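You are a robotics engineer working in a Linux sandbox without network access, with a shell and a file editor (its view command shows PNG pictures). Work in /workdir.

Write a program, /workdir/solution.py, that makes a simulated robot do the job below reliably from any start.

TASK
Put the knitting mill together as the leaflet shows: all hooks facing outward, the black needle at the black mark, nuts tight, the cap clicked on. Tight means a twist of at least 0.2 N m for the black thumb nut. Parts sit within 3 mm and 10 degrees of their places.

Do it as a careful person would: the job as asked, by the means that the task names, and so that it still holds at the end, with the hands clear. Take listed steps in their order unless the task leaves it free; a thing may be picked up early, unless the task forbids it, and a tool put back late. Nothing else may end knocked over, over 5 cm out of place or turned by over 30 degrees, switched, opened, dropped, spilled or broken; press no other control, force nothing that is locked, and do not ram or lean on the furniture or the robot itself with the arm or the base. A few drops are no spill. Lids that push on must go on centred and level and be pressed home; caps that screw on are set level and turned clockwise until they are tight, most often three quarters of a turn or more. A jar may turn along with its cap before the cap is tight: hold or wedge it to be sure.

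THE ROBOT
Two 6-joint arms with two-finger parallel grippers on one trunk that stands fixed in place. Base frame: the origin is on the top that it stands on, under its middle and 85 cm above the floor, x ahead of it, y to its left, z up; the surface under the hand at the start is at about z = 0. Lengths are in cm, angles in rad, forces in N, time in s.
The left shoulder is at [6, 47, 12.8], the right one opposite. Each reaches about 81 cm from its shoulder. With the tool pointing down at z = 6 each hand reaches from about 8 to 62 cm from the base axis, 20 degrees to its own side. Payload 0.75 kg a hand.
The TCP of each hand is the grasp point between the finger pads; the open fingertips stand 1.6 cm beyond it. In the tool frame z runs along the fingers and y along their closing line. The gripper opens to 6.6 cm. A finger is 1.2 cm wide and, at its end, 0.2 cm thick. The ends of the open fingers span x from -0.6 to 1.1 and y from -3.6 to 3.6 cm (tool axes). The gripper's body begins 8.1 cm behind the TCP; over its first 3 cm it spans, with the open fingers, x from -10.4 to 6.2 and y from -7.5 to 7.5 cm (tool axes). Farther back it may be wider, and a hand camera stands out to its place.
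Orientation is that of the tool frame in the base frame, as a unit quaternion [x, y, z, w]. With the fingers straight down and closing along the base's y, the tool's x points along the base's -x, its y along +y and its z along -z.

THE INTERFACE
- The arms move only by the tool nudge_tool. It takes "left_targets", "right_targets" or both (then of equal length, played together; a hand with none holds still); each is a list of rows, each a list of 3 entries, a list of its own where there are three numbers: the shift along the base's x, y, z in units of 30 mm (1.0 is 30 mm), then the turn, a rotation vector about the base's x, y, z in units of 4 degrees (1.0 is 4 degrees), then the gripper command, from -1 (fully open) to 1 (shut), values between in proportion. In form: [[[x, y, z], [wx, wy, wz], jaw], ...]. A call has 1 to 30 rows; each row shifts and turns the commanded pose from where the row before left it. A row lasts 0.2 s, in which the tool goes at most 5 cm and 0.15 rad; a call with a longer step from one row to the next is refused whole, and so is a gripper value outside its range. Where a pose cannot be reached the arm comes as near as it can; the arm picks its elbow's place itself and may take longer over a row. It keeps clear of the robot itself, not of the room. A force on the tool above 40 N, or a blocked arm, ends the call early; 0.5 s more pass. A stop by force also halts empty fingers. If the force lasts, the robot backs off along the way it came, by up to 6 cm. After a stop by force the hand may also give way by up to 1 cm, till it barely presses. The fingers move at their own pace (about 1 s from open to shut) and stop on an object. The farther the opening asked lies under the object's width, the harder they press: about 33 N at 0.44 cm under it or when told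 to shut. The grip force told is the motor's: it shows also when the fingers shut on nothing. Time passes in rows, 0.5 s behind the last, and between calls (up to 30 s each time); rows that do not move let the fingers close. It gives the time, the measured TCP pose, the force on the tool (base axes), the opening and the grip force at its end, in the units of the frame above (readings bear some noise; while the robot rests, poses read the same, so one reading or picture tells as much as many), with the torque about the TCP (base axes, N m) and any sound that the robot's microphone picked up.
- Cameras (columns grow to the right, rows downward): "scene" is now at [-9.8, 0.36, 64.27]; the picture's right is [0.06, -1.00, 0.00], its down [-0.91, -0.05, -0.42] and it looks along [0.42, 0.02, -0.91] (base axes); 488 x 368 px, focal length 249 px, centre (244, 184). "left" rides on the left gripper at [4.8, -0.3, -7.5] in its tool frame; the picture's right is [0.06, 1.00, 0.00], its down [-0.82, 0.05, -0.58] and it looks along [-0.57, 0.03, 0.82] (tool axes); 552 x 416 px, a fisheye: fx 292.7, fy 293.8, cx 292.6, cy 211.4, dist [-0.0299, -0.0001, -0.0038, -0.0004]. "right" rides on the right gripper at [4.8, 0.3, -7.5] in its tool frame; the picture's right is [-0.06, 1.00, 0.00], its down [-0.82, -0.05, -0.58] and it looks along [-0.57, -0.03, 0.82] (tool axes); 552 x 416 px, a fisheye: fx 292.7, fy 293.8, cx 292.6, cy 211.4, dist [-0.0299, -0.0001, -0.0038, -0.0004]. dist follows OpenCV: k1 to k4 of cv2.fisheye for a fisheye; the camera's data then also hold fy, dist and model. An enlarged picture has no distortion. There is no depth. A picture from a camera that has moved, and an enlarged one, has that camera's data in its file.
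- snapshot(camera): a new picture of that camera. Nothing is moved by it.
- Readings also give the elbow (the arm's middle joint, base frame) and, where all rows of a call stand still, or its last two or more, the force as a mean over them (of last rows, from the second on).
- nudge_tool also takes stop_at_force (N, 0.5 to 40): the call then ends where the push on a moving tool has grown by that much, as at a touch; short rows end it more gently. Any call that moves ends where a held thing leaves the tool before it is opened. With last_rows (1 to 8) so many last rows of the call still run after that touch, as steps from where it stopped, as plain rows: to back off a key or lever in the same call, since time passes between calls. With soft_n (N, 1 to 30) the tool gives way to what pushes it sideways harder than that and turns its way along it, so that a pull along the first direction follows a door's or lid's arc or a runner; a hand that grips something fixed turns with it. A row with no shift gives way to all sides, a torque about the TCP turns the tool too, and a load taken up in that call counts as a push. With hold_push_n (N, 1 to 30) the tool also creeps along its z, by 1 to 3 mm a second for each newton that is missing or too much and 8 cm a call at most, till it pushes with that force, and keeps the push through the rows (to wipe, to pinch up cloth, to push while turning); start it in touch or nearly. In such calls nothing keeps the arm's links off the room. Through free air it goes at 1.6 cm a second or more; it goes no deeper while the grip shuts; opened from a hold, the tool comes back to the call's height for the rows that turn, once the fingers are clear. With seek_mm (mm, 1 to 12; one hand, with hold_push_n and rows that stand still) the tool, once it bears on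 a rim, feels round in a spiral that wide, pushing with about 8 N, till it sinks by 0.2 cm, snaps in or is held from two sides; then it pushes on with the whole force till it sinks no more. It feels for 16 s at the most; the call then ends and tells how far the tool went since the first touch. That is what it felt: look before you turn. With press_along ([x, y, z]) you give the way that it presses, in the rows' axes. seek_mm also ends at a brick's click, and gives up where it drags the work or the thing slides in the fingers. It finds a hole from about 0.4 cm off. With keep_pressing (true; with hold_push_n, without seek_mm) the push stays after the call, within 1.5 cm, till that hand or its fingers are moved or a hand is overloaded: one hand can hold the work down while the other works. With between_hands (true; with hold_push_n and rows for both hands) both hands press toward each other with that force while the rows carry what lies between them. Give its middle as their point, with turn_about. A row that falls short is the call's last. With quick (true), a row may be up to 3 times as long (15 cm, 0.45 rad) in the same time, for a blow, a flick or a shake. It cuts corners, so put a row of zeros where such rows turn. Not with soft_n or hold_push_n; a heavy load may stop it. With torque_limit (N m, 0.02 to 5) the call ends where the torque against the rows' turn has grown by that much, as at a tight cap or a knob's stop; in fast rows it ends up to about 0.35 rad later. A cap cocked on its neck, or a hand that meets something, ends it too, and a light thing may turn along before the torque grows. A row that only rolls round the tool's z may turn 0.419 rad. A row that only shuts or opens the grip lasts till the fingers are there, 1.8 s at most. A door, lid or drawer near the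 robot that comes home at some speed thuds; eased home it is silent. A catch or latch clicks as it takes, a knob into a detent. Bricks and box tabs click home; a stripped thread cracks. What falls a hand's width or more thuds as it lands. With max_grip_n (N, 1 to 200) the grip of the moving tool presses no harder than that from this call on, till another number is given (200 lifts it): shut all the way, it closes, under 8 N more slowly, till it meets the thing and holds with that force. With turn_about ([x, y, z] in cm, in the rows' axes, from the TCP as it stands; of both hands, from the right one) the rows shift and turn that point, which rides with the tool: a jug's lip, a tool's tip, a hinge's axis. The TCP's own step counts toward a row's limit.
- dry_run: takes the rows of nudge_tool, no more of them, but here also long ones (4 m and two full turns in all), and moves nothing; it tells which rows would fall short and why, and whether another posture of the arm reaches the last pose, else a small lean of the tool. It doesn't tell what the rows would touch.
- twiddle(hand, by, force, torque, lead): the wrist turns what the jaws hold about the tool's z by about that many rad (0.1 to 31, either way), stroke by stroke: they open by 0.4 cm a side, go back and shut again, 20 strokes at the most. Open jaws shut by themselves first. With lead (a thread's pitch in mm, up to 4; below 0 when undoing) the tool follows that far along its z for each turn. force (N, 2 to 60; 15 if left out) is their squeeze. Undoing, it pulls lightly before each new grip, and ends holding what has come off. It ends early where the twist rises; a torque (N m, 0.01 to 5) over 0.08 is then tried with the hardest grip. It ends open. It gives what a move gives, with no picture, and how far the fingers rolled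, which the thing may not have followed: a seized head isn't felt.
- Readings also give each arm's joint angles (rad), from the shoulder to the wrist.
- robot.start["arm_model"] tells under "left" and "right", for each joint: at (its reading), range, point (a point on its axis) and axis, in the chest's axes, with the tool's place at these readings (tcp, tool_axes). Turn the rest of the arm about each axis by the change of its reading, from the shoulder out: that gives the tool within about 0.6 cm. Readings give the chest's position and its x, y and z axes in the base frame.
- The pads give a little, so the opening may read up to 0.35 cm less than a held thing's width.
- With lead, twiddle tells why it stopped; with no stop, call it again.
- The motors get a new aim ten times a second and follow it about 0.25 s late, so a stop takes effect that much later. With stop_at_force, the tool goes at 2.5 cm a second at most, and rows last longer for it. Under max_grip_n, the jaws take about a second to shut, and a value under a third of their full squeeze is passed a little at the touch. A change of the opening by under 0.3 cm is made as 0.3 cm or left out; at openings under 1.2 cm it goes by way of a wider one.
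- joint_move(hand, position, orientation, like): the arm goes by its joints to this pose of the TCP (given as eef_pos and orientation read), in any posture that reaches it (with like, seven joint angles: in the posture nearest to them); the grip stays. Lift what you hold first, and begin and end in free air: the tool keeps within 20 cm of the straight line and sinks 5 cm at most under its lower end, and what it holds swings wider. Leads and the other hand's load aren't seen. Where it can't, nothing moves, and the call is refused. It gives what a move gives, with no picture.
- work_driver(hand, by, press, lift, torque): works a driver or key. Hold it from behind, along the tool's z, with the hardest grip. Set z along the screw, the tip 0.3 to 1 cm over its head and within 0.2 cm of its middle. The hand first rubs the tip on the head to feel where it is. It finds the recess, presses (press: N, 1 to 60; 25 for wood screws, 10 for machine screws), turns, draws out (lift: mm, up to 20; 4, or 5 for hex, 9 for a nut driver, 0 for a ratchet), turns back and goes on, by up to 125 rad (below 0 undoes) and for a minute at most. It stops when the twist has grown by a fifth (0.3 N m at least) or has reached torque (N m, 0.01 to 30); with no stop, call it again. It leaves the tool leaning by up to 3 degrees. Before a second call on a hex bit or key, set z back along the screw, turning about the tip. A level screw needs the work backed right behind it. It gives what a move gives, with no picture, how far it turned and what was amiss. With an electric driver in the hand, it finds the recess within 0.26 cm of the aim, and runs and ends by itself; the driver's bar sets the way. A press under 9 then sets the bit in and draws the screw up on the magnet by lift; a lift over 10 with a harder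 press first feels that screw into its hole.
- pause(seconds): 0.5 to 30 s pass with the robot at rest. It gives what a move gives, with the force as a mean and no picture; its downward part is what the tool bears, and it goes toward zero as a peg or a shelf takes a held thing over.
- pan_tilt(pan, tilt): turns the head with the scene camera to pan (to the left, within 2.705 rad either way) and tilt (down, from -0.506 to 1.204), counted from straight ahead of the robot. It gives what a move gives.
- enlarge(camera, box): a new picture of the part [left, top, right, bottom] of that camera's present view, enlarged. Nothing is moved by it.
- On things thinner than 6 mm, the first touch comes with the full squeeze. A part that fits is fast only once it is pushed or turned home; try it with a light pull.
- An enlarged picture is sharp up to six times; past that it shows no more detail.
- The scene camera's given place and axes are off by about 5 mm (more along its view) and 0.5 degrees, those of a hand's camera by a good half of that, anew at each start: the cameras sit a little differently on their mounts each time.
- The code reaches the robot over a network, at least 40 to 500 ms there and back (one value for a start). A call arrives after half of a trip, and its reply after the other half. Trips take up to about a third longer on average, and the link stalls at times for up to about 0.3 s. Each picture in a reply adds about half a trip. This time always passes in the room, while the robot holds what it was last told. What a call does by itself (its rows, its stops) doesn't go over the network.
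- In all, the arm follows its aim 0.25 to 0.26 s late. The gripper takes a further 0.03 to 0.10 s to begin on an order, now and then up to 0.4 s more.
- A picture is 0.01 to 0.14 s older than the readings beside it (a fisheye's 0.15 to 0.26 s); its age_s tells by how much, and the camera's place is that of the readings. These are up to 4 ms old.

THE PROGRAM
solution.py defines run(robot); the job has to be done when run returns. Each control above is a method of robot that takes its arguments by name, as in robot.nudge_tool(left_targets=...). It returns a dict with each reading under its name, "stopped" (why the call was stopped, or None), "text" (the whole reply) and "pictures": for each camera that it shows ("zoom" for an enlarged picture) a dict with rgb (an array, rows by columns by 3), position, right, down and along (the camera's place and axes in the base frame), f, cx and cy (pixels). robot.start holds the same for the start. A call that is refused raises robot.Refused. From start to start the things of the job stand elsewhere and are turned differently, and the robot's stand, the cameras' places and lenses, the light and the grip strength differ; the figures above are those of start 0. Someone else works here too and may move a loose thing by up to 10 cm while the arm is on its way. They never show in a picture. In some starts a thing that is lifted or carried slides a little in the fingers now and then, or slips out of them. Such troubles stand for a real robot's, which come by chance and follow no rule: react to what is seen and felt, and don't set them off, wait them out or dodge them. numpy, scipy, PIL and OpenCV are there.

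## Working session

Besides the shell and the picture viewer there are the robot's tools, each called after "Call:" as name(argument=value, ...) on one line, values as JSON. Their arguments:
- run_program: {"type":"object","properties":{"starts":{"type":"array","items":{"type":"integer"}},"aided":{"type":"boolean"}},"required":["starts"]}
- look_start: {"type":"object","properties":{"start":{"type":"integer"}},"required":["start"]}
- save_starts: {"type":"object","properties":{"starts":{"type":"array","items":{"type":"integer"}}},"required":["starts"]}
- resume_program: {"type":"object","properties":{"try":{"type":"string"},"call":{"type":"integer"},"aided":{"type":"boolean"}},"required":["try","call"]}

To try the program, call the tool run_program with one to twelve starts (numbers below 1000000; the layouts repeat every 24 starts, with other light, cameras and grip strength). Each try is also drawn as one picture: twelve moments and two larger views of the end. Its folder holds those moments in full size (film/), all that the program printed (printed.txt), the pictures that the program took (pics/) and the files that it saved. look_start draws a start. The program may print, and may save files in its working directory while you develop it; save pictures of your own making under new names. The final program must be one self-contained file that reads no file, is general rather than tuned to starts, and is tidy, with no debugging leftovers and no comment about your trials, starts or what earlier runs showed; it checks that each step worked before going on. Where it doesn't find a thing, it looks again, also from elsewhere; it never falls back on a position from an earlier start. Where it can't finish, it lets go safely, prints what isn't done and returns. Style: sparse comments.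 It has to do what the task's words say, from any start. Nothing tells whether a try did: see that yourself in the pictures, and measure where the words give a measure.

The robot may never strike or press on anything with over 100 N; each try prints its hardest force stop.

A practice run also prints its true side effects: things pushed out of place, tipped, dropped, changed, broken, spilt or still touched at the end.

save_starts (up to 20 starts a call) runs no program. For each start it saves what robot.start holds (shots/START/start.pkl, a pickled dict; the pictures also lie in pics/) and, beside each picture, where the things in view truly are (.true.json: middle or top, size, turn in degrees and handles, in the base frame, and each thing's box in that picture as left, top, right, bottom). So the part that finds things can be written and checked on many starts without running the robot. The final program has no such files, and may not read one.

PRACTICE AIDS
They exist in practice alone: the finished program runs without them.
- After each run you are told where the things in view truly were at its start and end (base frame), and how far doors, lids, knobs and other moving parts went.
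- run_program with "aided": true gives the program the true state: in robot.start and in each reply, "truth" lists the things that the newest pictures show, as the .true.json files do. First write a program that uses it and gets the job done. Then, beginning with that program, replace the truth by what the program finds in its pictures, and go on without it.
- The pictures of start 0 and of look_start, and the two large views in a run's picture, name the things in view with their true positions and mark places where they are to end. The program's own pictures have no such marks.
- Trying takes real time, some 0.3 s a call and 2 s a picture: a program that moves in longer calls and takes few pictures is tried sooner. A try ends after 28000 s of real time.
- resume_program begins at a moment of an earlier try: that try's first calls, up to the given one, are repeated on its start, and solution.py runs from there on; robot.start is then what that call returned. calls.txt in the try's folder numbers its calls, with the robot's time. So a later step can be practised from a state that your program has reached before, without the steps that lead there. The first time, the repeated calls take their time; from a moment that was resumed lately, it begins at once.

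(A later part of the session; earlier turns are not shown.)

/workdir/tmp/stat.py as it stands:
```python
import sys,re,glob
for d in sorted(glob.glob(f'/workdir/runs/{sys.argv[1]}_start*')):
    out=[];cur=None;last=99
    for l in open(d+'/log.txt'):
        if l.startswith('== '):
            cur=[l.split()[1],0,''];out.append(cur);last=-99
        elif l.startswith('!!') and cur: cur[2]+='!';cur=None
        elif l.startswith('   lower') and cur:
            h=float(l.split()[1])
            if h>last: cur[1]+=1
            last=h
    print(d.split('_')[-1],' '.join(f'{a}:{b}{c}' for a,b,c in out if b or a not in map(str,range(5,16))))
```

```bash
cd /workdir; cat src/f_bench.py src/g_plan.py
```

```text
# ---------------------------------------------------------------- the bench

class Piece:
    """A part on the bench; its holder is a rack, the mill or an arm."""

    def __init__(self, part, T, holder=None):
        self.part, self.T, self.holder = part, T, holder
        self.seat, self.sits, self.home, self.turned = None, False, False, 0.0

    @property
    def middle(self):
        return put(self.T, self.part.middle)


class Bench:
    """The robot with what it knows of the things before it."""

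    def __init__(self, robot):
        self.robot, self.sounds = robot, []
        self.arms = Arm(robot, "left", self.sounds), Arm(robot, "right", self.sounds)
        self.mill, self.head_error, self.wide, self.board = None, np.eye(4), None, None
        self.holders, self.pieces, self.parked, self.gain = [], [], set(), np.ones(3)

    def things(self, but=None, mill=True):
        return ([(MILL, self.mill)] * mill + self.holders
                + [(piece.part.shape, piece.T) for piece in self.pieces if piece is not but])

    def obstacles(self, but=None):
        edges = [put(T, s.edges[:, 0]) for shape, T in self.things(but) + [self.board] for s in shape]
        return np.concatenate(edges + [put(self.mill, DRUM_TOP)])

    def ground(self, P):
        (board,), T = self.board
        return np.where(MILL[1].inset(put(inv(self.mill), P)) > 0, DECK, BOARD * (board.inset(put(inv(T), P)) > 0))

    def scene(self, around=None, zoom=3.0):
        if around is None:
            view = self.wide = View(self.robot.snapshot(camera="scene")["pictures"]["scene"], self.gain)
        else:
            view = View(self.robot.enlarge(camera="scene", box=self.wide.box(around, zoom))["pictures"]["zoom"], self.gain)
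        view.T = self.head_error @ view.T
        keep(view, "scene")  #D
        return view

    def balance(self, view):
        """The gains that give the board its usual colour in a view."""
        P = np.array([(x, y, BOARD) for x in np.arange(-9, 8, 0.5) for y in np.arange(-22, 22, 0.5)])
        P = put(self.mill, P[MILL[1].inset(P) < -1.5])
        rgb = view.sample(view.project(P[view.clear(P, self.things())])[None])[0]
        rgb = rgb[(np.ptp(rgb, axis=1) < 0.25 * rgb.max(1)) & (rgb.max(1) < 0.97)]
        return GREY / np.median(rgb / rgb[:, 1:2], axis=0) if len(rgb) > 50 else np.ones(3)

    def park(self, *arms):
        for arm in arms:
            if arm not in self.parked:
                up = arm.aloft(arm.true(), max(arm.true()[2, 3], 19))
                arm.fly(*[up] * (up is not None), hand_pose([26, 32 * arm.sign, 26]))
                self.parked.add(arm)

    def route(self, arm, start, end, load=None, but=None):
        """Poses that lead over everything between two poses, with load as points in the tool's frame."""
        P = self.obstacles(but)
        run = end[:2, 3] - start[:2, 3]
        share = np.clip((P[:, :2] - start[:2, 3]) @ run / (run @ run + 1e-6), 0, 1)
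        aside = np.linalg.norm(P[:, :2] - start[:2, 3] - share[:, None] * run, axis=1)
        body = np.concatenate([s.corners for s in fingers(OPEN) + PALM] + [load] * (load is not None))
        top = P[aside < 15, 2].max(initial=BOARD) + 1.5
        ways = [arm.aloft(T, max(T[2, 3], top - (body @ T[2, :3]).min())) for T in (start, end)]
        if any(T is None for T in ways):
            raise Trouble(f"the {arm.side} hand cannot rise high enough")
        return ways + [end]

    def travel(self, arm, end, load=None, but=None):
        self.park(*(other for other in self.arms if other is not arm))
        self.parked.discard(arm)
        arm.fly(*self.route(arm, arm.true(), end, load, but))

    def bases(self):
        """Rough poses of the pink base in a new picture from the head."""
        wide = self.scene()
        for blob in blobs(ndimage.binary_closing(wide.mask("pink") > 0.5, iterations=2), 300)[:3]:
            (x, y), sides, angle = cv2.minAreaRect(wide.on_plane(blob, DECK)[:, :2].astype(np.float32))
            if 14 < min(sides) < 22 and 20 < max(sides) < 30:
                yield pose([x, y, 0], rot(Z * (angle + 90 * (sides[0] > sides[1])) * DEG))

    def find_mill(self):
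        for arm in self.arms:
            up = arm.aloft(arm.true(), min(arm.true()[2, 3] + 7, 39))
            arm.fly(up, arm.aloft(hand_pose([33, 30 * arm.sign, 0]), min(up[2, 3], 37)))
            self.park(arm)
        for pan, down in ((0, 1.15), (0, 0.95), (0.6, 1.1), (-0.6, 1.1)):
            self.robot.pan_tilt(pan=pan, tilt=down)
            for base in self.bases():
                view = self.scene(put(base, 4 * Z), 3.2)
                guess = spot_drum(view, heading(base[:3, 0]))
                if guess is None:
                    continue
                guess = min((guess, guess @ spin(np.pi)), key=lambda T: view.sample(view.project(put(T, MARK))[None]).mean())
                fit = Fit([view], MILL, guess, spread(1.5, 0.7), reaches=(6, 4, 2.5, 2))
                if fit.share > 0.3:
                    self.mill = level(fit.T)
                    self.head_error = self.mill @ inv(fit.T)
                    self.wide.T = self.head_error @ self.wide.T
                    self.gain = self.balance(self.wide)
                    self.scene()
                    return
        raise Trouble("the mill's base is not to be seen")

    def track_mill(self):
        """Follows the mill, with all that sits on it, if it has shifted."""
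        self.park(*self.arms)
        riders, back = [piece for piece in self.pieces if piece.holder is MILL], inv(self.mill)
        for base in [self.mill, *self.bases()]:
            base = base @ spin(np.pi * (base[:3, 0] @ self.mill[:3, 0] < 0))
            fit = Fit([self.scene(put(base, 4 * Z), 3.2)], MILL, base, spread([0.5, 0.5, 0.01], [0.02, 0.02, 2]),
                      [(piece.part.shape, base @ back @ piece.T) for piece in riders], (9, 6, 4, 2.5, 2))
            say("  track %.2f" % fit.share, rel(self.mill, fit.T))  #D
            if fit.share > 0.3:
                self.mill = level(fit.T)
                for piece in riders:
                    piece.T = self.mill @ back @ piece.T
                return
        raise Trouble("the mill's base is not to be seen")

    def review(self):
        """Forgets the pieces that the head's camera no longer shows on the mill."""
        view = self.scene(put(self.mill, 5 * Z), 3.5)
        for piece in [piece for piece in self.pieces if piece.holder is MILL]:
            fit = best_fit([view], piece.part, [piece.T], spread(0.12, 1.5), self.things(piece))
            say("  review", piece.part.name, "%.2f %.2f" % (fit.cover, fit.score), wrel(piece.T, fit.T))  #D
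            if fit.cover < (0.25 if "black" in piece.part.colours else 0.05):
                self.pieces.remove(piece)

    def missing(self, part):
        return sum(seat.part is part for seat in SEATS) - sum(piece.part is part for piece in self.pieces)

    def survey(self):
        """Notes the board, its holders and every loose part that the head's camera shows."""
        self.board = spot_board(self.wide, self.mill), self.mill
        racks, block = spot_holders(self.wide, self.board[0], self.mill)
        self.holders = [(BLOCK, block)] * (block is not None)
        self.pieces = [piece for piece in self.pieces if piece.holder is MILL]
        for guess in racks:
            fit, needles = read_rack(self.scene(put(guess, 3 * Z), 4), guess)
            say("  rack %.2f" % fit.share, fit.T[:2, 3], "".join(p.name[2] for p, _ in needles))  #D
            if fit.share > 0.12:
                self.holders.append((RACK, fit.T))
                self.pieces += [Piece(part, T, RACK) for part, T in needles]
        for part in (YELLOW, TEAL, CRANK, RED, ORANGE, GREEN, THUMB_NUT, BLACK, BLUE):
            if self.missing(part) > 0:
                self.spot(self.wide, self.scene, part, self.missing(part))
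        for p in self.pieces: p.holder is None and say(p.part.name, rel(self.mill @ pose([-24, 0, 0]), p.T))  #D

    def search(self, part):
        """Looks for a part more closely, and then from the hands."""
        self.park(*self.arms)
        for x, y in itertools.product((24, 4, 42), (0, 22, -22, 42, -42)):
            if self.spot(self.scene([x, y, BOARD], 3.5), self.scene, part, 1):
                return True
        for arm, (x, y, yaw) in itertools.product(self.arms, ((26, 20, -90), (18, 6, -45), (36, 6, -135), (12, 22, -90))):
            self.travel(arm, hand_pose([x, y * arm.sign, 19], yaw * arm.sign))
            if self.spot(arm.look(), arm.look, part, 1):
                return True
        return False

    def spot(self, view, enlarge, part, wanted):
        """Adds the pieces of a kind that a view shows, each checked in an enlargement."""
        found = 0
        for rough in candidates(view, part, self.things(), 0.05)[:wanted + 4]:
            middle = put(rough[0], part.middle)
            close = enlarge(middle, np.clip(110 / part.radius / view.scale(middle), 1.4, 6))
            for starts in candidates(close, part, self.things())[:2]:
                fit = self.fit_loose(close, part, starts, self.things())
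                say("  spot", part.name, "%.2f" % fit.score, put(fit.T, part.middle))  #D
                if fit.score > 0.62 and found < wanted and close.shows(close.project(put(fit.T, part.corners))).mean() > 0.7:
                    self.pieces.append(Piece(part, self.set_down(close, part, fit.T, self.things(), 25).T))
                    found += 1
            if found == wanted:
                break
        return found

    def fit_loose(self, view, part, starts, others, shift=1.0):
        def prior(T):
            return spread([shift, shift, 0.5], [3, 3, 10 if part.yaws(T) else 0.1], pivot=T[:3, :3] @ part.middle)

        return max((best_fit([view], part, [T], prior(T), others) for T in starts), key=lambda fit: fit.score)

    def set_down(self, view, part, T, others, doubt):
        """Fits a part again as one that lies flat, if it lies on one level and leans by less than doubt degrees."""
        P = put(T, part.corners)
        levels = self.ground(P[P[:, 2] < P[:, 2].min() + 0.45 + 0.1 * part.radius])
        rest = max(part.rests, key=lambda rest: rest[2, :3] @ T[2, :3])
        free = self.fit_loose(view, part, [T], others, 0.3)
        corners, ray = put(free.T, part.corners), put(free.T, part.middle) - view.T[:3, 3]
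        free.T = moved(free.T, ray / ray[2] * max(0, np.percentile(self.ground(corners) - corners[:, 2], 90)))
        if abs(levels - np.median(levels)).mean() > 0.1 or rest[2, :3] @ T[2, :3] < np.cos(doubt * DEG):
            return free
        flat = spin(heading(T[:3, 0]) - heading(rest[:3, 0])) @ raised(rest, np.median(levels) - BOARD)
        middle = view.on_plane(view.project(put(T, part.middle)), put(flat, part.middle)[2])
        flat = moved(flat, middle - put(flat, part.middle))
        prior = spread([0.5, 0.5, 0.05], [0.7, 0.7, 5 if part.yaws(flat) else 0.1], pivot=flat[:3, :3] @ part.middle)
        fit = best_fit([view], part, [flat], prior, others)
        return fit if fit.score > free.score - 0.07 else free

    def see_mill(self, arm, *views, rough=False, learn=True):
        """Sharpens the arm's calibration on the mill in its views; gives the mill's pose as they show it."""
        guess = spot_drum(views[0], heading(self.mill[:3, 0])) if rough else self.mill
        if guess is None:
            return None
        others = self.things(mill=False)
        fit = Fit(views, MILL, guess, spread(1, 3) if rough else spread(0.4, 1.5), others,
                  (4, 2.5, 2) if rough else (9, 6, 4, 2.5, 2))
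        say("   mill %.2f n %d" % (fit.share, fit.count), rel(self.mill, fit.T))  #D
        if fit.count < 80 or fit.share < 0.25:
            return None
        if not learn:
            return fit.T
        before = views[0].T
        arm.calibrate(views[0], fit, self.mill)
        for view in views:
            arm.place(view)
        return Fit(views, MILL, self.mill, spread(0.08, 0.15), others, (2.5, 2), views[0].T @ inv(before) @ fit.T).T

    def calibrate(self, arm):
        s, gains = arm.sign, []
        self.parked.discard(arm)
        stands = [((0, 7, 21), -90, 0), ((-2, 4, 18), 0, 0), ((3, 4, 17), -160, 0), ((0, 6, 15), -90, -10),
                  ((-4, 2, 14), 40, 10), ((-10, 22, 16), -60, 20), ((-12, 12, 16), -40, 15)]
        for (x, y, z), yaw, lean in stands:
            arm.fly(hand_pose(self.mill[:3, 3] + [x, s * y, z], s * yaw, lean))
            view = arm.look()
            if len(gains) < 2:
                arm.see_fingers(view)
            if self.see_mill(arm, view, rough=len(gains) < 3) is not None:
                gains.append(self.balance(view))
            keep(view, "calib", arm)  #D
        self.park(arm)
        if len(gains) < 4:
            raise Trouble(f"the {arm.side} camera does not show the mill well enough")
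        arm.gain = arm.gain * np.median(gains, axis=0)
        say("  gain", arm.gain, self.gain)  #D


# ---------------------------------------------------------------- planning

HOVER = 3.5


class Plan:
    """Which arm takes a piece by which grasp, where it lies and where it goes."""

    def __init__(self, cost, arm, piece, grasp, start, seat, turn):
        self.cost, self.arm, self.piece, self.grasp = cost, arm, piece, grasp
        self.start, self.seat, self.turn = start, seat, turn


def room(tool, opening, points):
    """The least gap between the hand and the points."""
    solids = fingers(round(opening, 1)) + PALM
    lowest = min(put(tool, s.corners)[:, 2].min() for s in solids)
    local = put(inv(tool), points[points[:, 2] > lowest])
    gaps = [2.0]
    for solid in solids:
        near = local[((local > solid.corners.min(0) - 1) & (local < solid.corners.max(0) + 1)).all(1)]
        gaps += [-solid.depth(near).max()] if len(near) else []
    return min(gaps)


def stance_cost(bench, arm, tool, opening, rise, points):
    """What speaks against the hand being at a pose and rising from it; infinite if it cannot."""
    if tool[2, 2] > -0.3 or abs(tool[2, 1]) > 0.72:
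        return np.inf
    tips = put(tool, np.concatenate([s.corners for s in fingers(round(opening, 1))]))
    palm = put(tool, np.concatenate([s.corners for s in PALM]))
    sunk = (bench.ground(tips) - tips[:, 2]).max()
    if sunk > 0.35 or (palm[:, 2] - bench.ground(palm)).min() < 1.2:
        return np.inf
    gap_left = room(tool, opening, points)
    q = arm.angles(tool) if gap_left > -0.15 else None
    high = None if q is None else arm.angles(raised(tool, rise))
    if high is None:
        return np.inf
    margin = min((np.minimum(a - arm.limits[:, 0], arm.limits[:, 1] - a)).min() for a in (q, high))
    return (12 * max(0, 0.55 - gap_left) ** 2 + 8 * max(0, sunk) + 3 * max(0, 0.15 - margin) + 0.15 * abs(q[5])
            + 4 * max(0, tool[2, 2] + 0.62) + 8 * tool[2, 1] ** 2 + 0.4 * abs(q[3])
            + 0.04 * max(0, norm(tool[:2, 3] - arm.points[0, :2]) - 42))


def plans(bench, piece, start, seats):
    """All ways to carry a piece from a pose to one of the seats, the best first."""
    part, points, found = piece.part, bench.obstacles(piece), []
    own = np.concatenate([s.edges[:, 0] for s in part.shape])
    near = {seat: points[np.linalg.norm(points - put(T, part.middle), axis=1) < 24]
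            for seat, T in [(None, start)] + [(seat, bench.mill @ seat.T) for seat in seats]}
    for grasp, arm in itertools.product(part.grasps, bench.arms):
        if room(grasp.T, grasp.width + 0.3, own) < -0.05:
            continue
        picks = sorted(((stance_cost(bench, arm, start @ turn @ grasp.T, grasp.opening, HOVER, near[None]), start @ turn)
                        for turn in part.turns), key=lambda pick: pick[0])
        if picks[0][0] == np.inf:
            continue
        places = [(seat.cost + stance_cost(bench, arm, raised(bench.mill @ seat.T @ turn @ grasp.T, seat.release),
                                           grasp.width + 0.7, seat.entry + seat.lookout + 0.5 - seat.release, near[seat]),
                   seat, turn)
                  for seat in seats for turn in part.turns]
        more, seat, turn = min(places, key=lambda place: place[0])
        found += [Plan(grasp.cost + cost + more, arm, piece, grasp, T, seat, turn)
                  for cost, T in picks[:3] if cost + more < np.inf]
    return sorted(found, key=lambda plan: plan.cost)


def stands(bench, piece):
    """Where a long part can be stood up for a new grip."""
    if piece.part is GREEN and piece.holder is not MILL:
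        socket = SEATS[-1]
        return [Seat(GREEN, socket.T @ spin(a * DEG), socket.entry, 0.0, socket.landmark, socket.lookout, cost=2)
                for a in (90, 180, 270)]
    if piece.part not in (BLUE, BLACK) or piece.holder is RACK:
        return []
    holes = [T @ pose([0, y, 0]) for shape, T in bench.holders if shape is RACK for y in RACK_HOLES]
    return [Seat(piece.part, inv(bench.mill) @ T @ spin(a), 2.0, cost=2) for T in holes for a in (0, np.pi)
            if all(norm(other.T[:3, 3] - T[:3, 3]) > 1 for other in bench.pieces)]


def free_spots(bench, piece, seat):
    """Places on the board where a piece can be laid so that a second grip gets it to its seat."""
    points = bench.obstacles(piece)
    points = points[points[:, 2] > BOARD + 0.1, :2]
    rest = max(piece.part.rests, key=lambda rest: rest[2, :3] @ piece.T[2, :3])
    rest = moved(rest, -put(rest, piece.part.middle) * [1, 1, 0])
    spots = []
    for xs, ys in ((range(18, 30), range(18, 30)), (range(18, 30), range(-29, -17)), (range(10, 13), range(-4, 5))):
        free, x, y = max((np.linalg.norm(points - (x, y), axis=1).min(), x, y) for x in xs for y in ys)
        for yaw in range(0, piece.part.yaws(rest) or 1, 45) if free > piece.part.radius else ():
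            T = pose([x, y, 0], rot(Z * yaw * DEG)) @ rest
            onward = plans(bench, piece, T, [seat] + stands(bench, piece))
            spots += [Seat(piece.part, inv(bench.mill) @ T, 0.0, 0.1, cost=3 + plan.cost) for plan in onward[:1]]
    return spots
```

```bash
cd /workdir; head -150 runs/030_start11/log.txt | cut -c1-220
```

```text
   [0 scene]
   [1 scene]
   [2 scene]
   [3 scene]
  rack 0.53 [11.85 23.19] uuauuu
   [4 scene]
  rack 0.52 [ 11.33 -23.19] uuuuuu
   [5 scene]
  rack 0.03 [31.83 17.29] u
   [6 scene]
  spot yellow gear ring 0.83 [27.97 31.33  1.83]
   [7 scene]
  spot teal clamp ring 0.94 [ 25.02 -24.28   1.18]
   [8 scene]
  spot white crank wheel 0.80 [11.19 -2.79  4.08]
   [9 scene]
  spot red cap 0.94 [ 9.46 -9.81  1.4 ]
   [10 scene]
  spot orange row counter 0.92 [ 1.29 19.38  1.28]
   [11 scene]
  spot green yarn guide 0.95 [39.41 19.12  1.12]
   [12 scene]
  spot black thumb nut 0.77 [11.34  3.99  1.88]
  spot black thumb nut 0.77 [12.35 10.46  1.78]
yellow gear ring [273.3 315.1  11.3  -0.2  -0.5   0.6]
teal clamp ring [ 249.  -240.6    8.6   -0.4   -0.2  130. ]
white crank wheel [109.2 -27.9   8.8   0.8  -0.6 -88.9]
red cap [ 92.1 -98.    8.9  -0.2  -0.4   0.6]
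orange row counter [  8.5 193.3  -0.2  -0.1  -1.5  78.6]
green yarn guide [360.8 165.7   5.4 -86.9  24.  -26.4]
black thumb nut [110.9  40.    9.1   0.2   0.1   1. ]
black thumb nut [119.9 104.8   9.   -0.1   0.1  -0.2]
   mill 0.72 n 510 [ 8.5 17.3 -4.1  3.1 -1.4  0.4]
   [13 calib]
   mill 0.64 n 489 [-0.1  0.9 -0.5  0.3  0.4  0. ]
   [14 calib]
   mill 0.66 n 468 [-0.1  0.   0.2  0.1 -0.2  0.1]
   [15 calib]
   mill 0.66 n 534 [ 0.2 -0.3 -0.  -0.2 -0.1 -0. ]
   [16 calib]
   mill 0.54 n 394 [-0.5  0.1 -0.5  0.1  0.2  0. ]
   [17 calib]
   mill 0.63 n 224 [ 0.6  0.1  1.4 -0.2  0.2 -0.1]
   [18 calib]
   mill 0.62 n 268 [-0.6 -0.5  0.4 -0.1  0.1 -0.2]
   [19 calib]
  gain [1.   1.   0.98] [0.96 1.   1.02]
   mill 0.70 n 478 [-20.1  20.5   9.4   4.5   4.1  -3.7]
   [20 calib]
   mill 0.64 n 467 [-0.6 -0.8 -1.  -0.3  0.3  0.1]
   [21 calib]
   mill 0.57 n 400 [-0.3 -0.   0.7 -0.1 -0.1 -0.1]
   [22 calib]
   mill 0.61 n 497 [-0.4  0.1 -0.2  0.   0.   0.1]
   [23 calib]
   mill 0.60 n 442 [-0.4 -0.1  0.1 -0.2 -0.2 -0. ]
   [24 calib]
   mill 0.59 n 204 [ 1.  -0.9  0.1  0.3  0.2 -0.1]
   [25 calib]
   mill 0.65 n 260 [-0.2  0.2  0.2  0.1  0.   0.1]
   [26 calib]
  gain [1. 1. 1.] [0.96 1.   1.02]
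# ck seat 0 call 50
== 0 yellow gear ring left cost 0.31 t 113.4 call 50  yaw/lean [(-50, 0), (-131, 0)]
   [27 yellow gear ring]
  inspect 0.80 0.51 0.96 [ 1.2  1.7 -2.1 -0.1  0.5  0. ]
    sink 0.9 [[0.8, -0.2, 9.8]] [0.1 0.1 0.1]
    sink 0.0 [[0.7, 0.3, 0.1]] [0.1 0.1 0.1]
  at grasp [ 0.3 -0.1 -0.   0.   0.2  0. ]
  width 0.96 [-0.3  0.7 -2.1 -0.1 -0.1 -0.1]
   [28 wide]
   mill 0.65 n 305 [ 0.3 -0.1 -0.1 -0.1  0.  -0. ]
  in hand 0.69 0.48 [ 0.7 -5.3 -0.1  0.2  0.   4.3] slid 0.71 [ 0.7 -5.3 -0.1  0.2  0.   1.6] width 0.96
    sink 0.5 [[-0.0, -0.6, 4.3]] [ 0.2 -0.  -0.2]
    sink 0.0 [[-0.8, 0.8, 0.0]] [0.2 0.3 0. ]
    sink 0.0 [[-0.5, -0.2, -0.5]] [-0.  0.  0.]
   lower 4.60 [-0.4  0.7 46.4 -0.1 -0.1  0. ] [-0.1, -2.2, 4.7] []
   lower 4.25 [-0.3  0.8 41.6  0.2  0.2  0.1] [-1.3, 1.1, 5.3] []
   lower 3.95 [-0.9  1.1 40.6  0.2  0.  -0. ] [-0.5, 0.5, 8.9] []
   [29 yellow gear ring]
  check 0.76 0.46 0.90 [-1.4 -0.2  1.1 -0.6  0.6 -1.5]
# ck seat 1 call 69
== 1 teal clamp ring right cost 0.61 t 144.0 call 69  yaw/lean [(129, 0), (119, 0)]
   [30 teal clamp ring]
  rival 0.93 against 0.22
  inspect 0.93 0.68 0.97 [-30.5  14.    0.4  -0.    0.8   0.1]
# ck seat 1 call 72
== 1 teal clamp ring right cost 0.61 t 158.6 call 72  yaw/lean [(129, 0), (119, 0)]
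   [31 teal clamp ring]
  inspect 0.90 0.63 0.98 [ 0.6  0.1  0.3 -0.1 -0.1  0. ]
    sink 0.9 [[0.0, 0.7, 10.0]] [ 0.1 -0.2 -0.4]
    sink 0.0 [[-0.4, 0.5, 0.4]] [-0.1 -0.2 -0.4]
  at grasp [-0.7  0.1 -0.1  0.2 -0.1 -0. ]
  width 2.63 [-0.9 -0.1 -0.5  0.1  0.   0.1]
   [32 wide]
   mill 0.73 n 252 [ 0.2 -0.7  0.7  0.2 -0.   0.1]
  in hand 0.76 0.55 [-0.4  0.5 -0.7 -0.   0.4 -0.3] slid 0.77 [-0.4  0.5 -0.9  0.   0.5 -0.3] width 2.63
    sink 0.5 [[0.2, 0.2, 2.8], [-0.1, 0.1, 3.1]] [-0.1  0.1  0.1]
    sink 0.0 [[1.0, 2.0, 1.5], [0.7, 1.9, 1.4]] [ 0.2 -0.1  0.1]
    sink 0.0 [[0.0, 1.6, 0.3], [0.4, 1.8, 0.0]] [ 0.2 -0.1 -0.2]
    sink 0.0 [[-0.4, 0.4, -0.1], [-0.1, 0.5, -0.2]] [-0.1 -0.  -0.1]
   lower 2.95 [ 1.1  0.4 30.1 -0.  -0.  -0.1] [0.3, 0.6, 4.1] []
   lower 1.85 [-0.   0.1 18.2  0.  -0.1  0.1] [-1.0, -2.4, 3.3] []
   lower 0.75 [ 0.3  1.   8.2  0.  -0.1  0.2] [-0.4, 1.3, 5.8] []
   lower 0.00 [ 0.4  1.3  7.6  0.6 -0.3  0.1] [1.4, 3.0, 18.0] []
   [33 stuck]
   [34 wide]
   mill 0.30 n 100 [ 0.7 -4.3  7.1  2.5  0.8 -0.8]
  in hand 0.41 0.21 [-2.6  1.6  0.9 -0.1  0.8 -1. ] slid 0.59 [ -0.6   2.7 -11.1   0.1  -6.5  -1.6] width 2.59
!! the mill is not where it was t 188.7 call 92 [[], []]
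# ck seat 1 call 92
    sink 0.5 [[2.9, 0.3, 5.8]] [0.6 0.2 1.2]
    sink 0.0 [[1.8, -0.3, 3.2]] [0.5 0.2 0.3]
    sink 0.0 [[1.8, -0.2, 3.0]] [0.5 0.2 0.2]
    sink 0.0 [[1.9, -0.1, 2.9]] [0.6 0.2 0.2]
    sink 0.0 [[1.9, -0.2, 2.8]] [0.6 0.2 0.2]
    sink 0.0 [[1.8, -0.0, 2.8]] [0.6 0.2 0.1]
   lower 1.70 [ 1.7  0.8 22.3  0.4 -0.6  0.2] [0.1, -10.1, 31.6] []
   lower 0.60 [ 1.6  1.2 13.6  0.5 -0.6  0.5] [-2.2, -1.9, 2.1] ['stopped in row 6 (right hand): the force on the tool passed its limit at 40 N (the reading']
   lower 0.00 [ 3.1  1.9 11.   0.8 -0.7 -0.5] [-3.5, -1.1, -1.1] ['stopped in row 4 (right hand): the force on the tool passed its limit at 43 N (the reading']
   lower -0.30 [ 2.9  2.  10.8  0.8 -0.8 -0.4] [-2.8, -2.0, 2.8] ['stopped in row 4 (right hand): the force on the tool passed its limit at 48 N (the reading']
   [35 scene]
   [36 scene]
  track 0.02 [-3.6 -1.6 -0.   0.  -0.   0.1]
   [37 scene]
  track 0.55 [ -13.7 -225.7    0.     0.    -0.     6.6]
   [38 scene]
  review yellow gear ring 0.13 0.10 [-0.4  0.1 -0.2 -0.4 -0.2 -0.1]
   [39 scene]
  rack 0.53 [11.84 23.2 ] uuauuu
   [40 scene]
  rack 0.25 [ 11.44 -12.37] uuuuuu
   [41 scene]
  rack 0.30 [35.07 -7.89] 
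   [42 scene]
  spot white crank wheel 0.75 [11.22 -2.78  4.05]
   [43 scene]
  spot red cap 0.95 [ 9.43 -9.78  1.49]
   [44 scene]
   [45 scene]
  spot orange row counter 0.92 [ 1.29 19.38  1.29]
   [46 scene]
  spot green yarn guide 0.95 [39.4  19.12  1.13]
   [47 scene]
  spot black thumb nut 0.82 [11.37  4.01  1.81]
  spot black thumb nut 0.80 [12.35 10.47  1.78]
white crank wheel [146.3 210.1   8.8   0.7  -0.5 -95.5]
red cap [121.3 142.3   8.9  -1.   -1.2  -6. ]
orange row counter [ 71.8 441.4  -0.2  -0.1  -1.6  72.1]
green yarn guide [418.5 373.3   5.4 -85.9  29.1 -31.5]
```

```bash
cd /workdir; cat tools/dev.py; cat tools/sub.py; cat tmp/sum.sh; cat tmp/plan2.py
```

```text
import pickle,sys,glob,json
from scipy.optimize import least_squares
LAGLOG=[];MOUTH=False
def say(*a): print(*a)
def keep(v,*a,**k): return v
def rel(A,Bt):
    D=inv(A)@Bt;return (np.r_[D[:3,3],rotvec(D[:3,:3])]*np.r_[[10]*3,[57.3]*3]).round(1)
def wrel(A,Bt): return (gap(A,Bt)*np.r_[[10]*3,[57.3]*3]).round(1)
for f in sorted(glob.glob('/workdir/src/*.py')): exec(open(f).read())
np.set_printoptions(precision=3, suppress=True, linewidth=200)
def oldviews(path):
    L=pickle.load(open(path,'rb'));out=[];last=None
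    for n,k,r in L:
        if 'left_eef_pos' in r: last=r
        if n in('snapshot','enlarge'):
            c=View(list(r['pictures'].values())[0]);c.name=k['camera'];c.r=last;c.zoom=n=='enlarge';c.hands=[];out.append(c)
    return L,out
def overlay(view,things,scale=3,box=None,fit=None):
    im=cv2.resize((view.rgb*255).clip(0,255).astype(np.uint8),None,fx=scale,fy=scale,interpolation=cv2.INTER_CUBIC)
    for i,(s,T) in enumerate(things):
        _,uv,*_=contour(view,s,T,view.hands+things[:i]+things[i+1:])
        for u in (uv+.5)*scale-.5: cv2.circle(im,tuple(np.round(u*16).astype(int)),10,(0,0,255),-1,cv2.LINE_AA,4)
    if box is not None: im=im[int(box[1]*scale):int(box[3]*scale),int(box[0]*scale):int(box[2]*scale)]
    return im
def sheet(ims,cols,out='/workdir/tmp/m.png'):
    h=max(i.shape[0] for i in ims);w=max(i.shape[1] for i in ims)
    M=np.zeros((h*((len(ims)+cols-1)//cols),w*cols,3),np.uint8)
    for k,i in enumerate(ims): M[k//cols*h:k//cols*h+i.shape[0],k%cols*w:k%cols*w+i.shape[1]]=i
    cv2.imwrite(out,M[...,::-1])
def ortho(view,z,xr,yr,res=40):
    xx,yy=np.meshgrid(np.arange(xr[1],xr[0],-1/res),np.arange(yr[1],yr[0],-1/res),indexing='ij')
    im=(view.sample(view.project(np.stack([xx,yy,0*xx+z],-1)))*255).astype(np.uint8)
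    for x in range(int(np.ceil(xr[0])),int(xr[1])+1):
        for y in range(int(np.ceil(yr[0])),int(yr[1])+1):
            cv2.circle(im,(int((yr[1]-y)*res),int((xr[1]-x)*res)),1,(0,0,255),-1)
    return im
def allsolids(shape): return [x for s in shape for x in [s]+list(s.holes)]
def refine(build,par,obs,fixed=(),rounds=3,reach=3,sig=0.3,quiet=False):
    """obs: list of dict(views,T,prior,others); build(par)->shape"""
    names=[k for k in par if k not in fixed];par=dict(par);par0=dict(par)
    for it in range(rounds):
        shape=build(par);S=allsolids(shape);C=np.concatenate([s.corners for s in S])
        dC=np.array([(np.concatenate([s.corners for s in allsolids(build({**par,k:par[k]+1e-3}))])-C)/1e-3 for k in names])
        PP=[];DD=[];o0=0
        for s in S:
            n=len(s.corners)
            for P,run in s.edges[:,:2]:
                v=s.corners-P;t=v@unit(run);on=np.linalg.norm(v-t[:,None]*unit(run),axis=1)<1e-4
                i=np.where(on&(t<0),t,-1e9).argmax();j=np.where(on&(t>0),t,1e9).argmin();w=-t[i]/(t[j]-t[i])
                PP.append(P);DD.append((1-w)*dC[:,o0+i]+w*dC[:,o0+j])
            o0+=n
        from scipy.spatial import cKDTree
        tree=cKDTree(PP);DD=np.array(DD);n=len(names)+1
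        H=np.diag([sig**-2]*(n-1)+[1.]);g=np.r_[[(par0[k]-par[k])/sig**2 for k in names],0];e2=0;ws=0
        for o in obs:
            o.setdefault('T0',o['T'])
            f=Fit(o['views'],shape,o['T0'],o['prior'],o.get('others',()),reaches=(reach+2,reach,reach),start=o['T']);o['T']=f.T;o['fit']=f
            if not hasattr(f,'found'): continue
            J=[];M=[];W=[]
            for view,local,target,normal,w,con in f.found:
                P=put(f.T,local);uv=view.project(P)
                G=1e3*np.stack([((view.project(P+1e-3*e)-uv)*normal).sum(1) for e in np.eye(3)],1)
                D=DD[tree.query(local)[1]]@f.T[:3,:3].T
                J.append(np.c_[np.einsum('nkj,nj->nk',D,G),con,G,np.cross(P-f.T[:3,3],G)]);m=((target-uv)*normal).sum(1)
                M.append(m);W.append(w/(1+(m/(reach/2.5))**2)**2)
            J=np.concatenate(J);M=np.concatenate(M);W=np.concatenate(W)
            A=J.T@(J*W[:,None]);b=J.T@(M*W);A[n:,n:]+=o['prior'];b[n:]+=o['prior']@gap(f.T,o['T0'])
            K=A[:n,n:]@np.linalg.inv(A[n:,n:]);H+=A[:n,:n]-K@A[n:,:n];g+=b[:n]-K@b[n:];e2+=W@M**2;ws+=W.sum()
        d=np.linalg.solve(H,g)
        for k,x in zip(names,d): par[k]+=x
        if not quiet: print('round',it,'rms %.3f'%np.sqrt(e2/ws),'bias px %.2f'%d[-1],'step %.3f'%abs(d[:-1]).max())
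    sd=np.sqrt(np.diag(np.linalg.inv(H)))
    print(', '.join('%s=%.3f(%.0f)'%(k,par[k],1000*s) for k,s in zip(names,sd)))
    return par
class LazyView(View):
    def __init__(s): pass
    def __getattr__(s,k):
        if k=='rgb':
            s.rgb=s.u8.astype(np.float32)/255;return s.rgb
        raise AttributeError(k)
def load(run):
    S,extra=pickle.load(open(glob.glob(f'/workdir/runs/{run}'+('' if 'start' in run else '*')+'/views.pkl')[0],'rb'));out=[]
    for d in S:
        v=LazyView();d['u8']=d.pop('rgb');v.__dict__.update(d);out.append(v)
        if 'tool' in d and 'width' in d: v.hands=[(fingers(round(v.width,2)),v.tool)]
    return out,extra
def raw(v,scale=1,text=None):
    im=cv2.resize((v.rgb*255).astype(np.uint8),None,fx=scale,fy=scale,interpolation=cv2.INTER_CUBIC)
    if text is not None: cv2.putText(im,str(text),(4,16),0,.55,(255,0,0),2)
    return im
class Par(dict): __getattr__=dict.__getitem__
def wire(view,things,scale=1,box=None,hidden=False,col=(0,0,255)):
    im=cv2.resize((view.rgb*255).clip(0,255).astype(np.uint8),None,fx=scale,fy=scale,interpolation=cv2.INTER_CUBIC)
    eye=view.T[:3,3]
    for shape,T in things:
        for s in shape:
            e=put(inv(T),eye);fr=(s.edges[:,2:]*(e-s.edges[:,0])[:,None]).sum(-1)>0
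            sharp=(s.edges[:,2]*s.edges[:,3]).sum(1)<.8
            P=put(T,np.concatenate([s.edges[(fr[:,0]!=fr[:,1])|(sharp&fr.any(1))][:,0],s.rims[:,0]]))
            d,_=cast(things,eye,unit(P-eye));ok=(d>np.linalg.norm(P-eye,axis=1)-.1)|hidden
            uv=view.project(P[ok]);uv=uv[view.shows(uv,0)]
            for u in (uv+.5)*scale-.5: cv2.circle(im,tuple(np.round(u*16).astype(int)),12,col,-1,cv2.LINE_AA,4)
    if box is not None: im=im[int(box[1]*scale):int(box[3]*scale),int(box[0]*scale):int(box[2]*scale)]
    return im
def triang(pairs):
    A=np.zeros((3,3));b=np.zeros(3)
    for v,uv in pairs:
        d=v.rays(np.array(uv,float));M=np.eye(3)-np.outer(d,d);A+=M;b+=M@v.T[:3,3]
    P=np.linalg.solve(A,b)
    return P,[round(norm(v.project(P)-uv),1) for v,uv in pairs]
def crop(v,P,half,size=360,text=None,things=None):
    u=v.project(np.array(P,float));r=half*v.f[0]/norm(v.T[:3,3]-P);s=size/(2*r)
    im=wire(v,things or [],s)
    M=np.array([[1,0,-(u[0]+.5-r)*s],[0,1,-(u[1]+.5-r)*s]]);im=cv2.warpAffine(im,M.round(),(size,size))
    if text is not None: cv2.putText(im,str(text),(4,16),0,.55,(255,0,0),2)
    return im
def uncrop(v,P,half,size,xy):
    u=v.project(np.array(P,float));r=half*v.f[0]/norm(v.T[:3,3]-P);s=size/(2*r)
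    o=np.round(-(u+.5-r)*s);return (np.array(xy)-o+.5)/s-.5
def sens(build,par,names):
    from scipy.spatial import cKDTree
    shape=build(par);S=allsolids(shape);C=np.concatenate([s.corners for s in S])
    dC=np.array([(np.concatenate([s.corners for s in allsolids(build({**par,k:par[k]+1e-3}))])-C)/1e-3 for k in names])
    PP=[];DD=[];o0=0
    for s in S:
        for P,run in s.edges[:,:2]:
            v=s.corners-P;t=v@unit(run);on=np.linalg.norm(v-t[:,None]*unit(run),axis=1)<1e-4
            i=np.where(on&(t<0),t,-1e9).argmax();j=np.where(on&(t>0),t,1e9).argmin();w=-t[i]/(t[j]-t[i])
            PP.append(P);DD.append((1-w)*dC[:,o0+i]+w*dC[:,o0+j])
        o0+=len(s.corners)
    return shape,cKDTree(PP),np.array(DD)
def refine_fixed(build,par,views,sig={},rounds=(12,8,5,3,2),others=lambda v:[]):
    """build(par,view)->shape in the views' frame"""
    names=[k for k in par if sig.get(k,.3)>0];par=dict(par);par0=dict(par);sg=np.array([sig.get(k,.3) for k in names])
    for reach in rounds:
        J=[];M=[];W=[]
        for v in views:
            shape,tree,DD=sens(lambda p:build(Par(p),v),par,names)
            P,uv,normal,own,beyond=contour(v,shape,np.eye(4),others(v))
            if not len(uv): continue
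            m,w,con=find_edges(v,uv,normal,own,beyond,reach)
            G=1e3*np.stack([((v.project(P+1e-3*e)-uv)*normal).sum(1) for e in np.eye(3)],1)
            J.append(np.c_[np.einsum('nkj,nj->nk',DD[tree.query(P)[1]],G),con*(v.dist is None),con*(v.dist is not None)]);M.append(m);W.append(w)
        J,M,W=map(np.concatenate,(J,M,W));d=np.zeros(J.shape[1])
        for sc in (reach,reach/2,reach/3):
            w=W/(1+((M-J@d)/sc)**2)**2
            H=J.T@(J*w[:,None])+np.diag(np.r_[sg**-2,4,4]);d=np.linalg.solve(H,J.T@(M*w)+np.r_[[par0[k]-par[k] for k in names]/sg**2,0,0])
        for k,x in zip(names,d): par[k]+=x
        print('reach',reach,'share %.2f'%(w.sum()/len(w)),'rms %.2f'%np.sqrt(w@(M-J@d)**2/w.sum()),'bloom',d[-2:])
    print(', '.join('%s=%.3f(%.0f)'%(k,par[k],1000*s) for k,s in zip(names,np.sqrt(np.diag(np.linalg.inv(H))))))
    return par
def sub(f,*pairs):
    s=open(f).read()
    for a,b in zip(pairs[::2],pairs[1::2]):
        assert s.count(a)==1,(f,a,s.count(a))
        s=s.replace(a,b)
    open(f,'w').write(s)
#!/bin/bash
cd /workdir; python3 tmp/stat.py $1 | sed -E 's/ [0-9]+:1( |$)/ /g; s/ [0-9]+:1( |$)/ /g; s/ [0-9]+:1( |$)/ /g'
for d in runs/$1_start*; do echo "--- $d $(grep twist $d/log.txt | awk '{printf $2" "}') $(grep HEARD $d/log.txt | awk '{printf $2" "}') $(grep DONE $d/log.txt)"; grep -E '^!!|Error' $d/log.txt | cut -c1-150 | head -${2:-8}; done
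exec(open('tools/dev.py').read())
exec(open('exp/log.py').read())
import time
class R:
    n=0
    def dry_run(s,**k): return dict(text='')
for run in sys.argv[1:]:
    ck=sorted(glob.glob(f'runs/{run}/ck*.pkl'),key=lambda f:int(f.split('ck')[-1][:-4]))[0]
    B=restore(ck,R());out=[];t0=time.time()
    for k,seat in enumerate(SEATS):
        for n in range(4):
            try: p=B.choose(seat)
            except Exception as e: out.append(f'{k}:FAIL {e}');break
            T0,T1=p.start@p.grasp.T,B.mill@p.seat.T@p.turn@p.grasp.T
            out.append('%d%s:%.1f'%(k,p.arm.side[0],p.cost)+('' if k<18 else str([(round(heading(-T[:3,0])/DEG),round(180-tilt(T)/DEG)) for T in (T0,T1)]))+'*'*(p.seat is not seat))
            pc=p.piece;pc.T=B.mill@p.seat.T@p.turn;pc.holder=MILL if p.seat.T[2,3]>BOARD+1 else RACK if p.seat.entry else None
            if p.seat is seat: pc.seat=seat;break
    print(run,' '.join(out),'%.0fs'%(time.time()-t0),flush=True)
```

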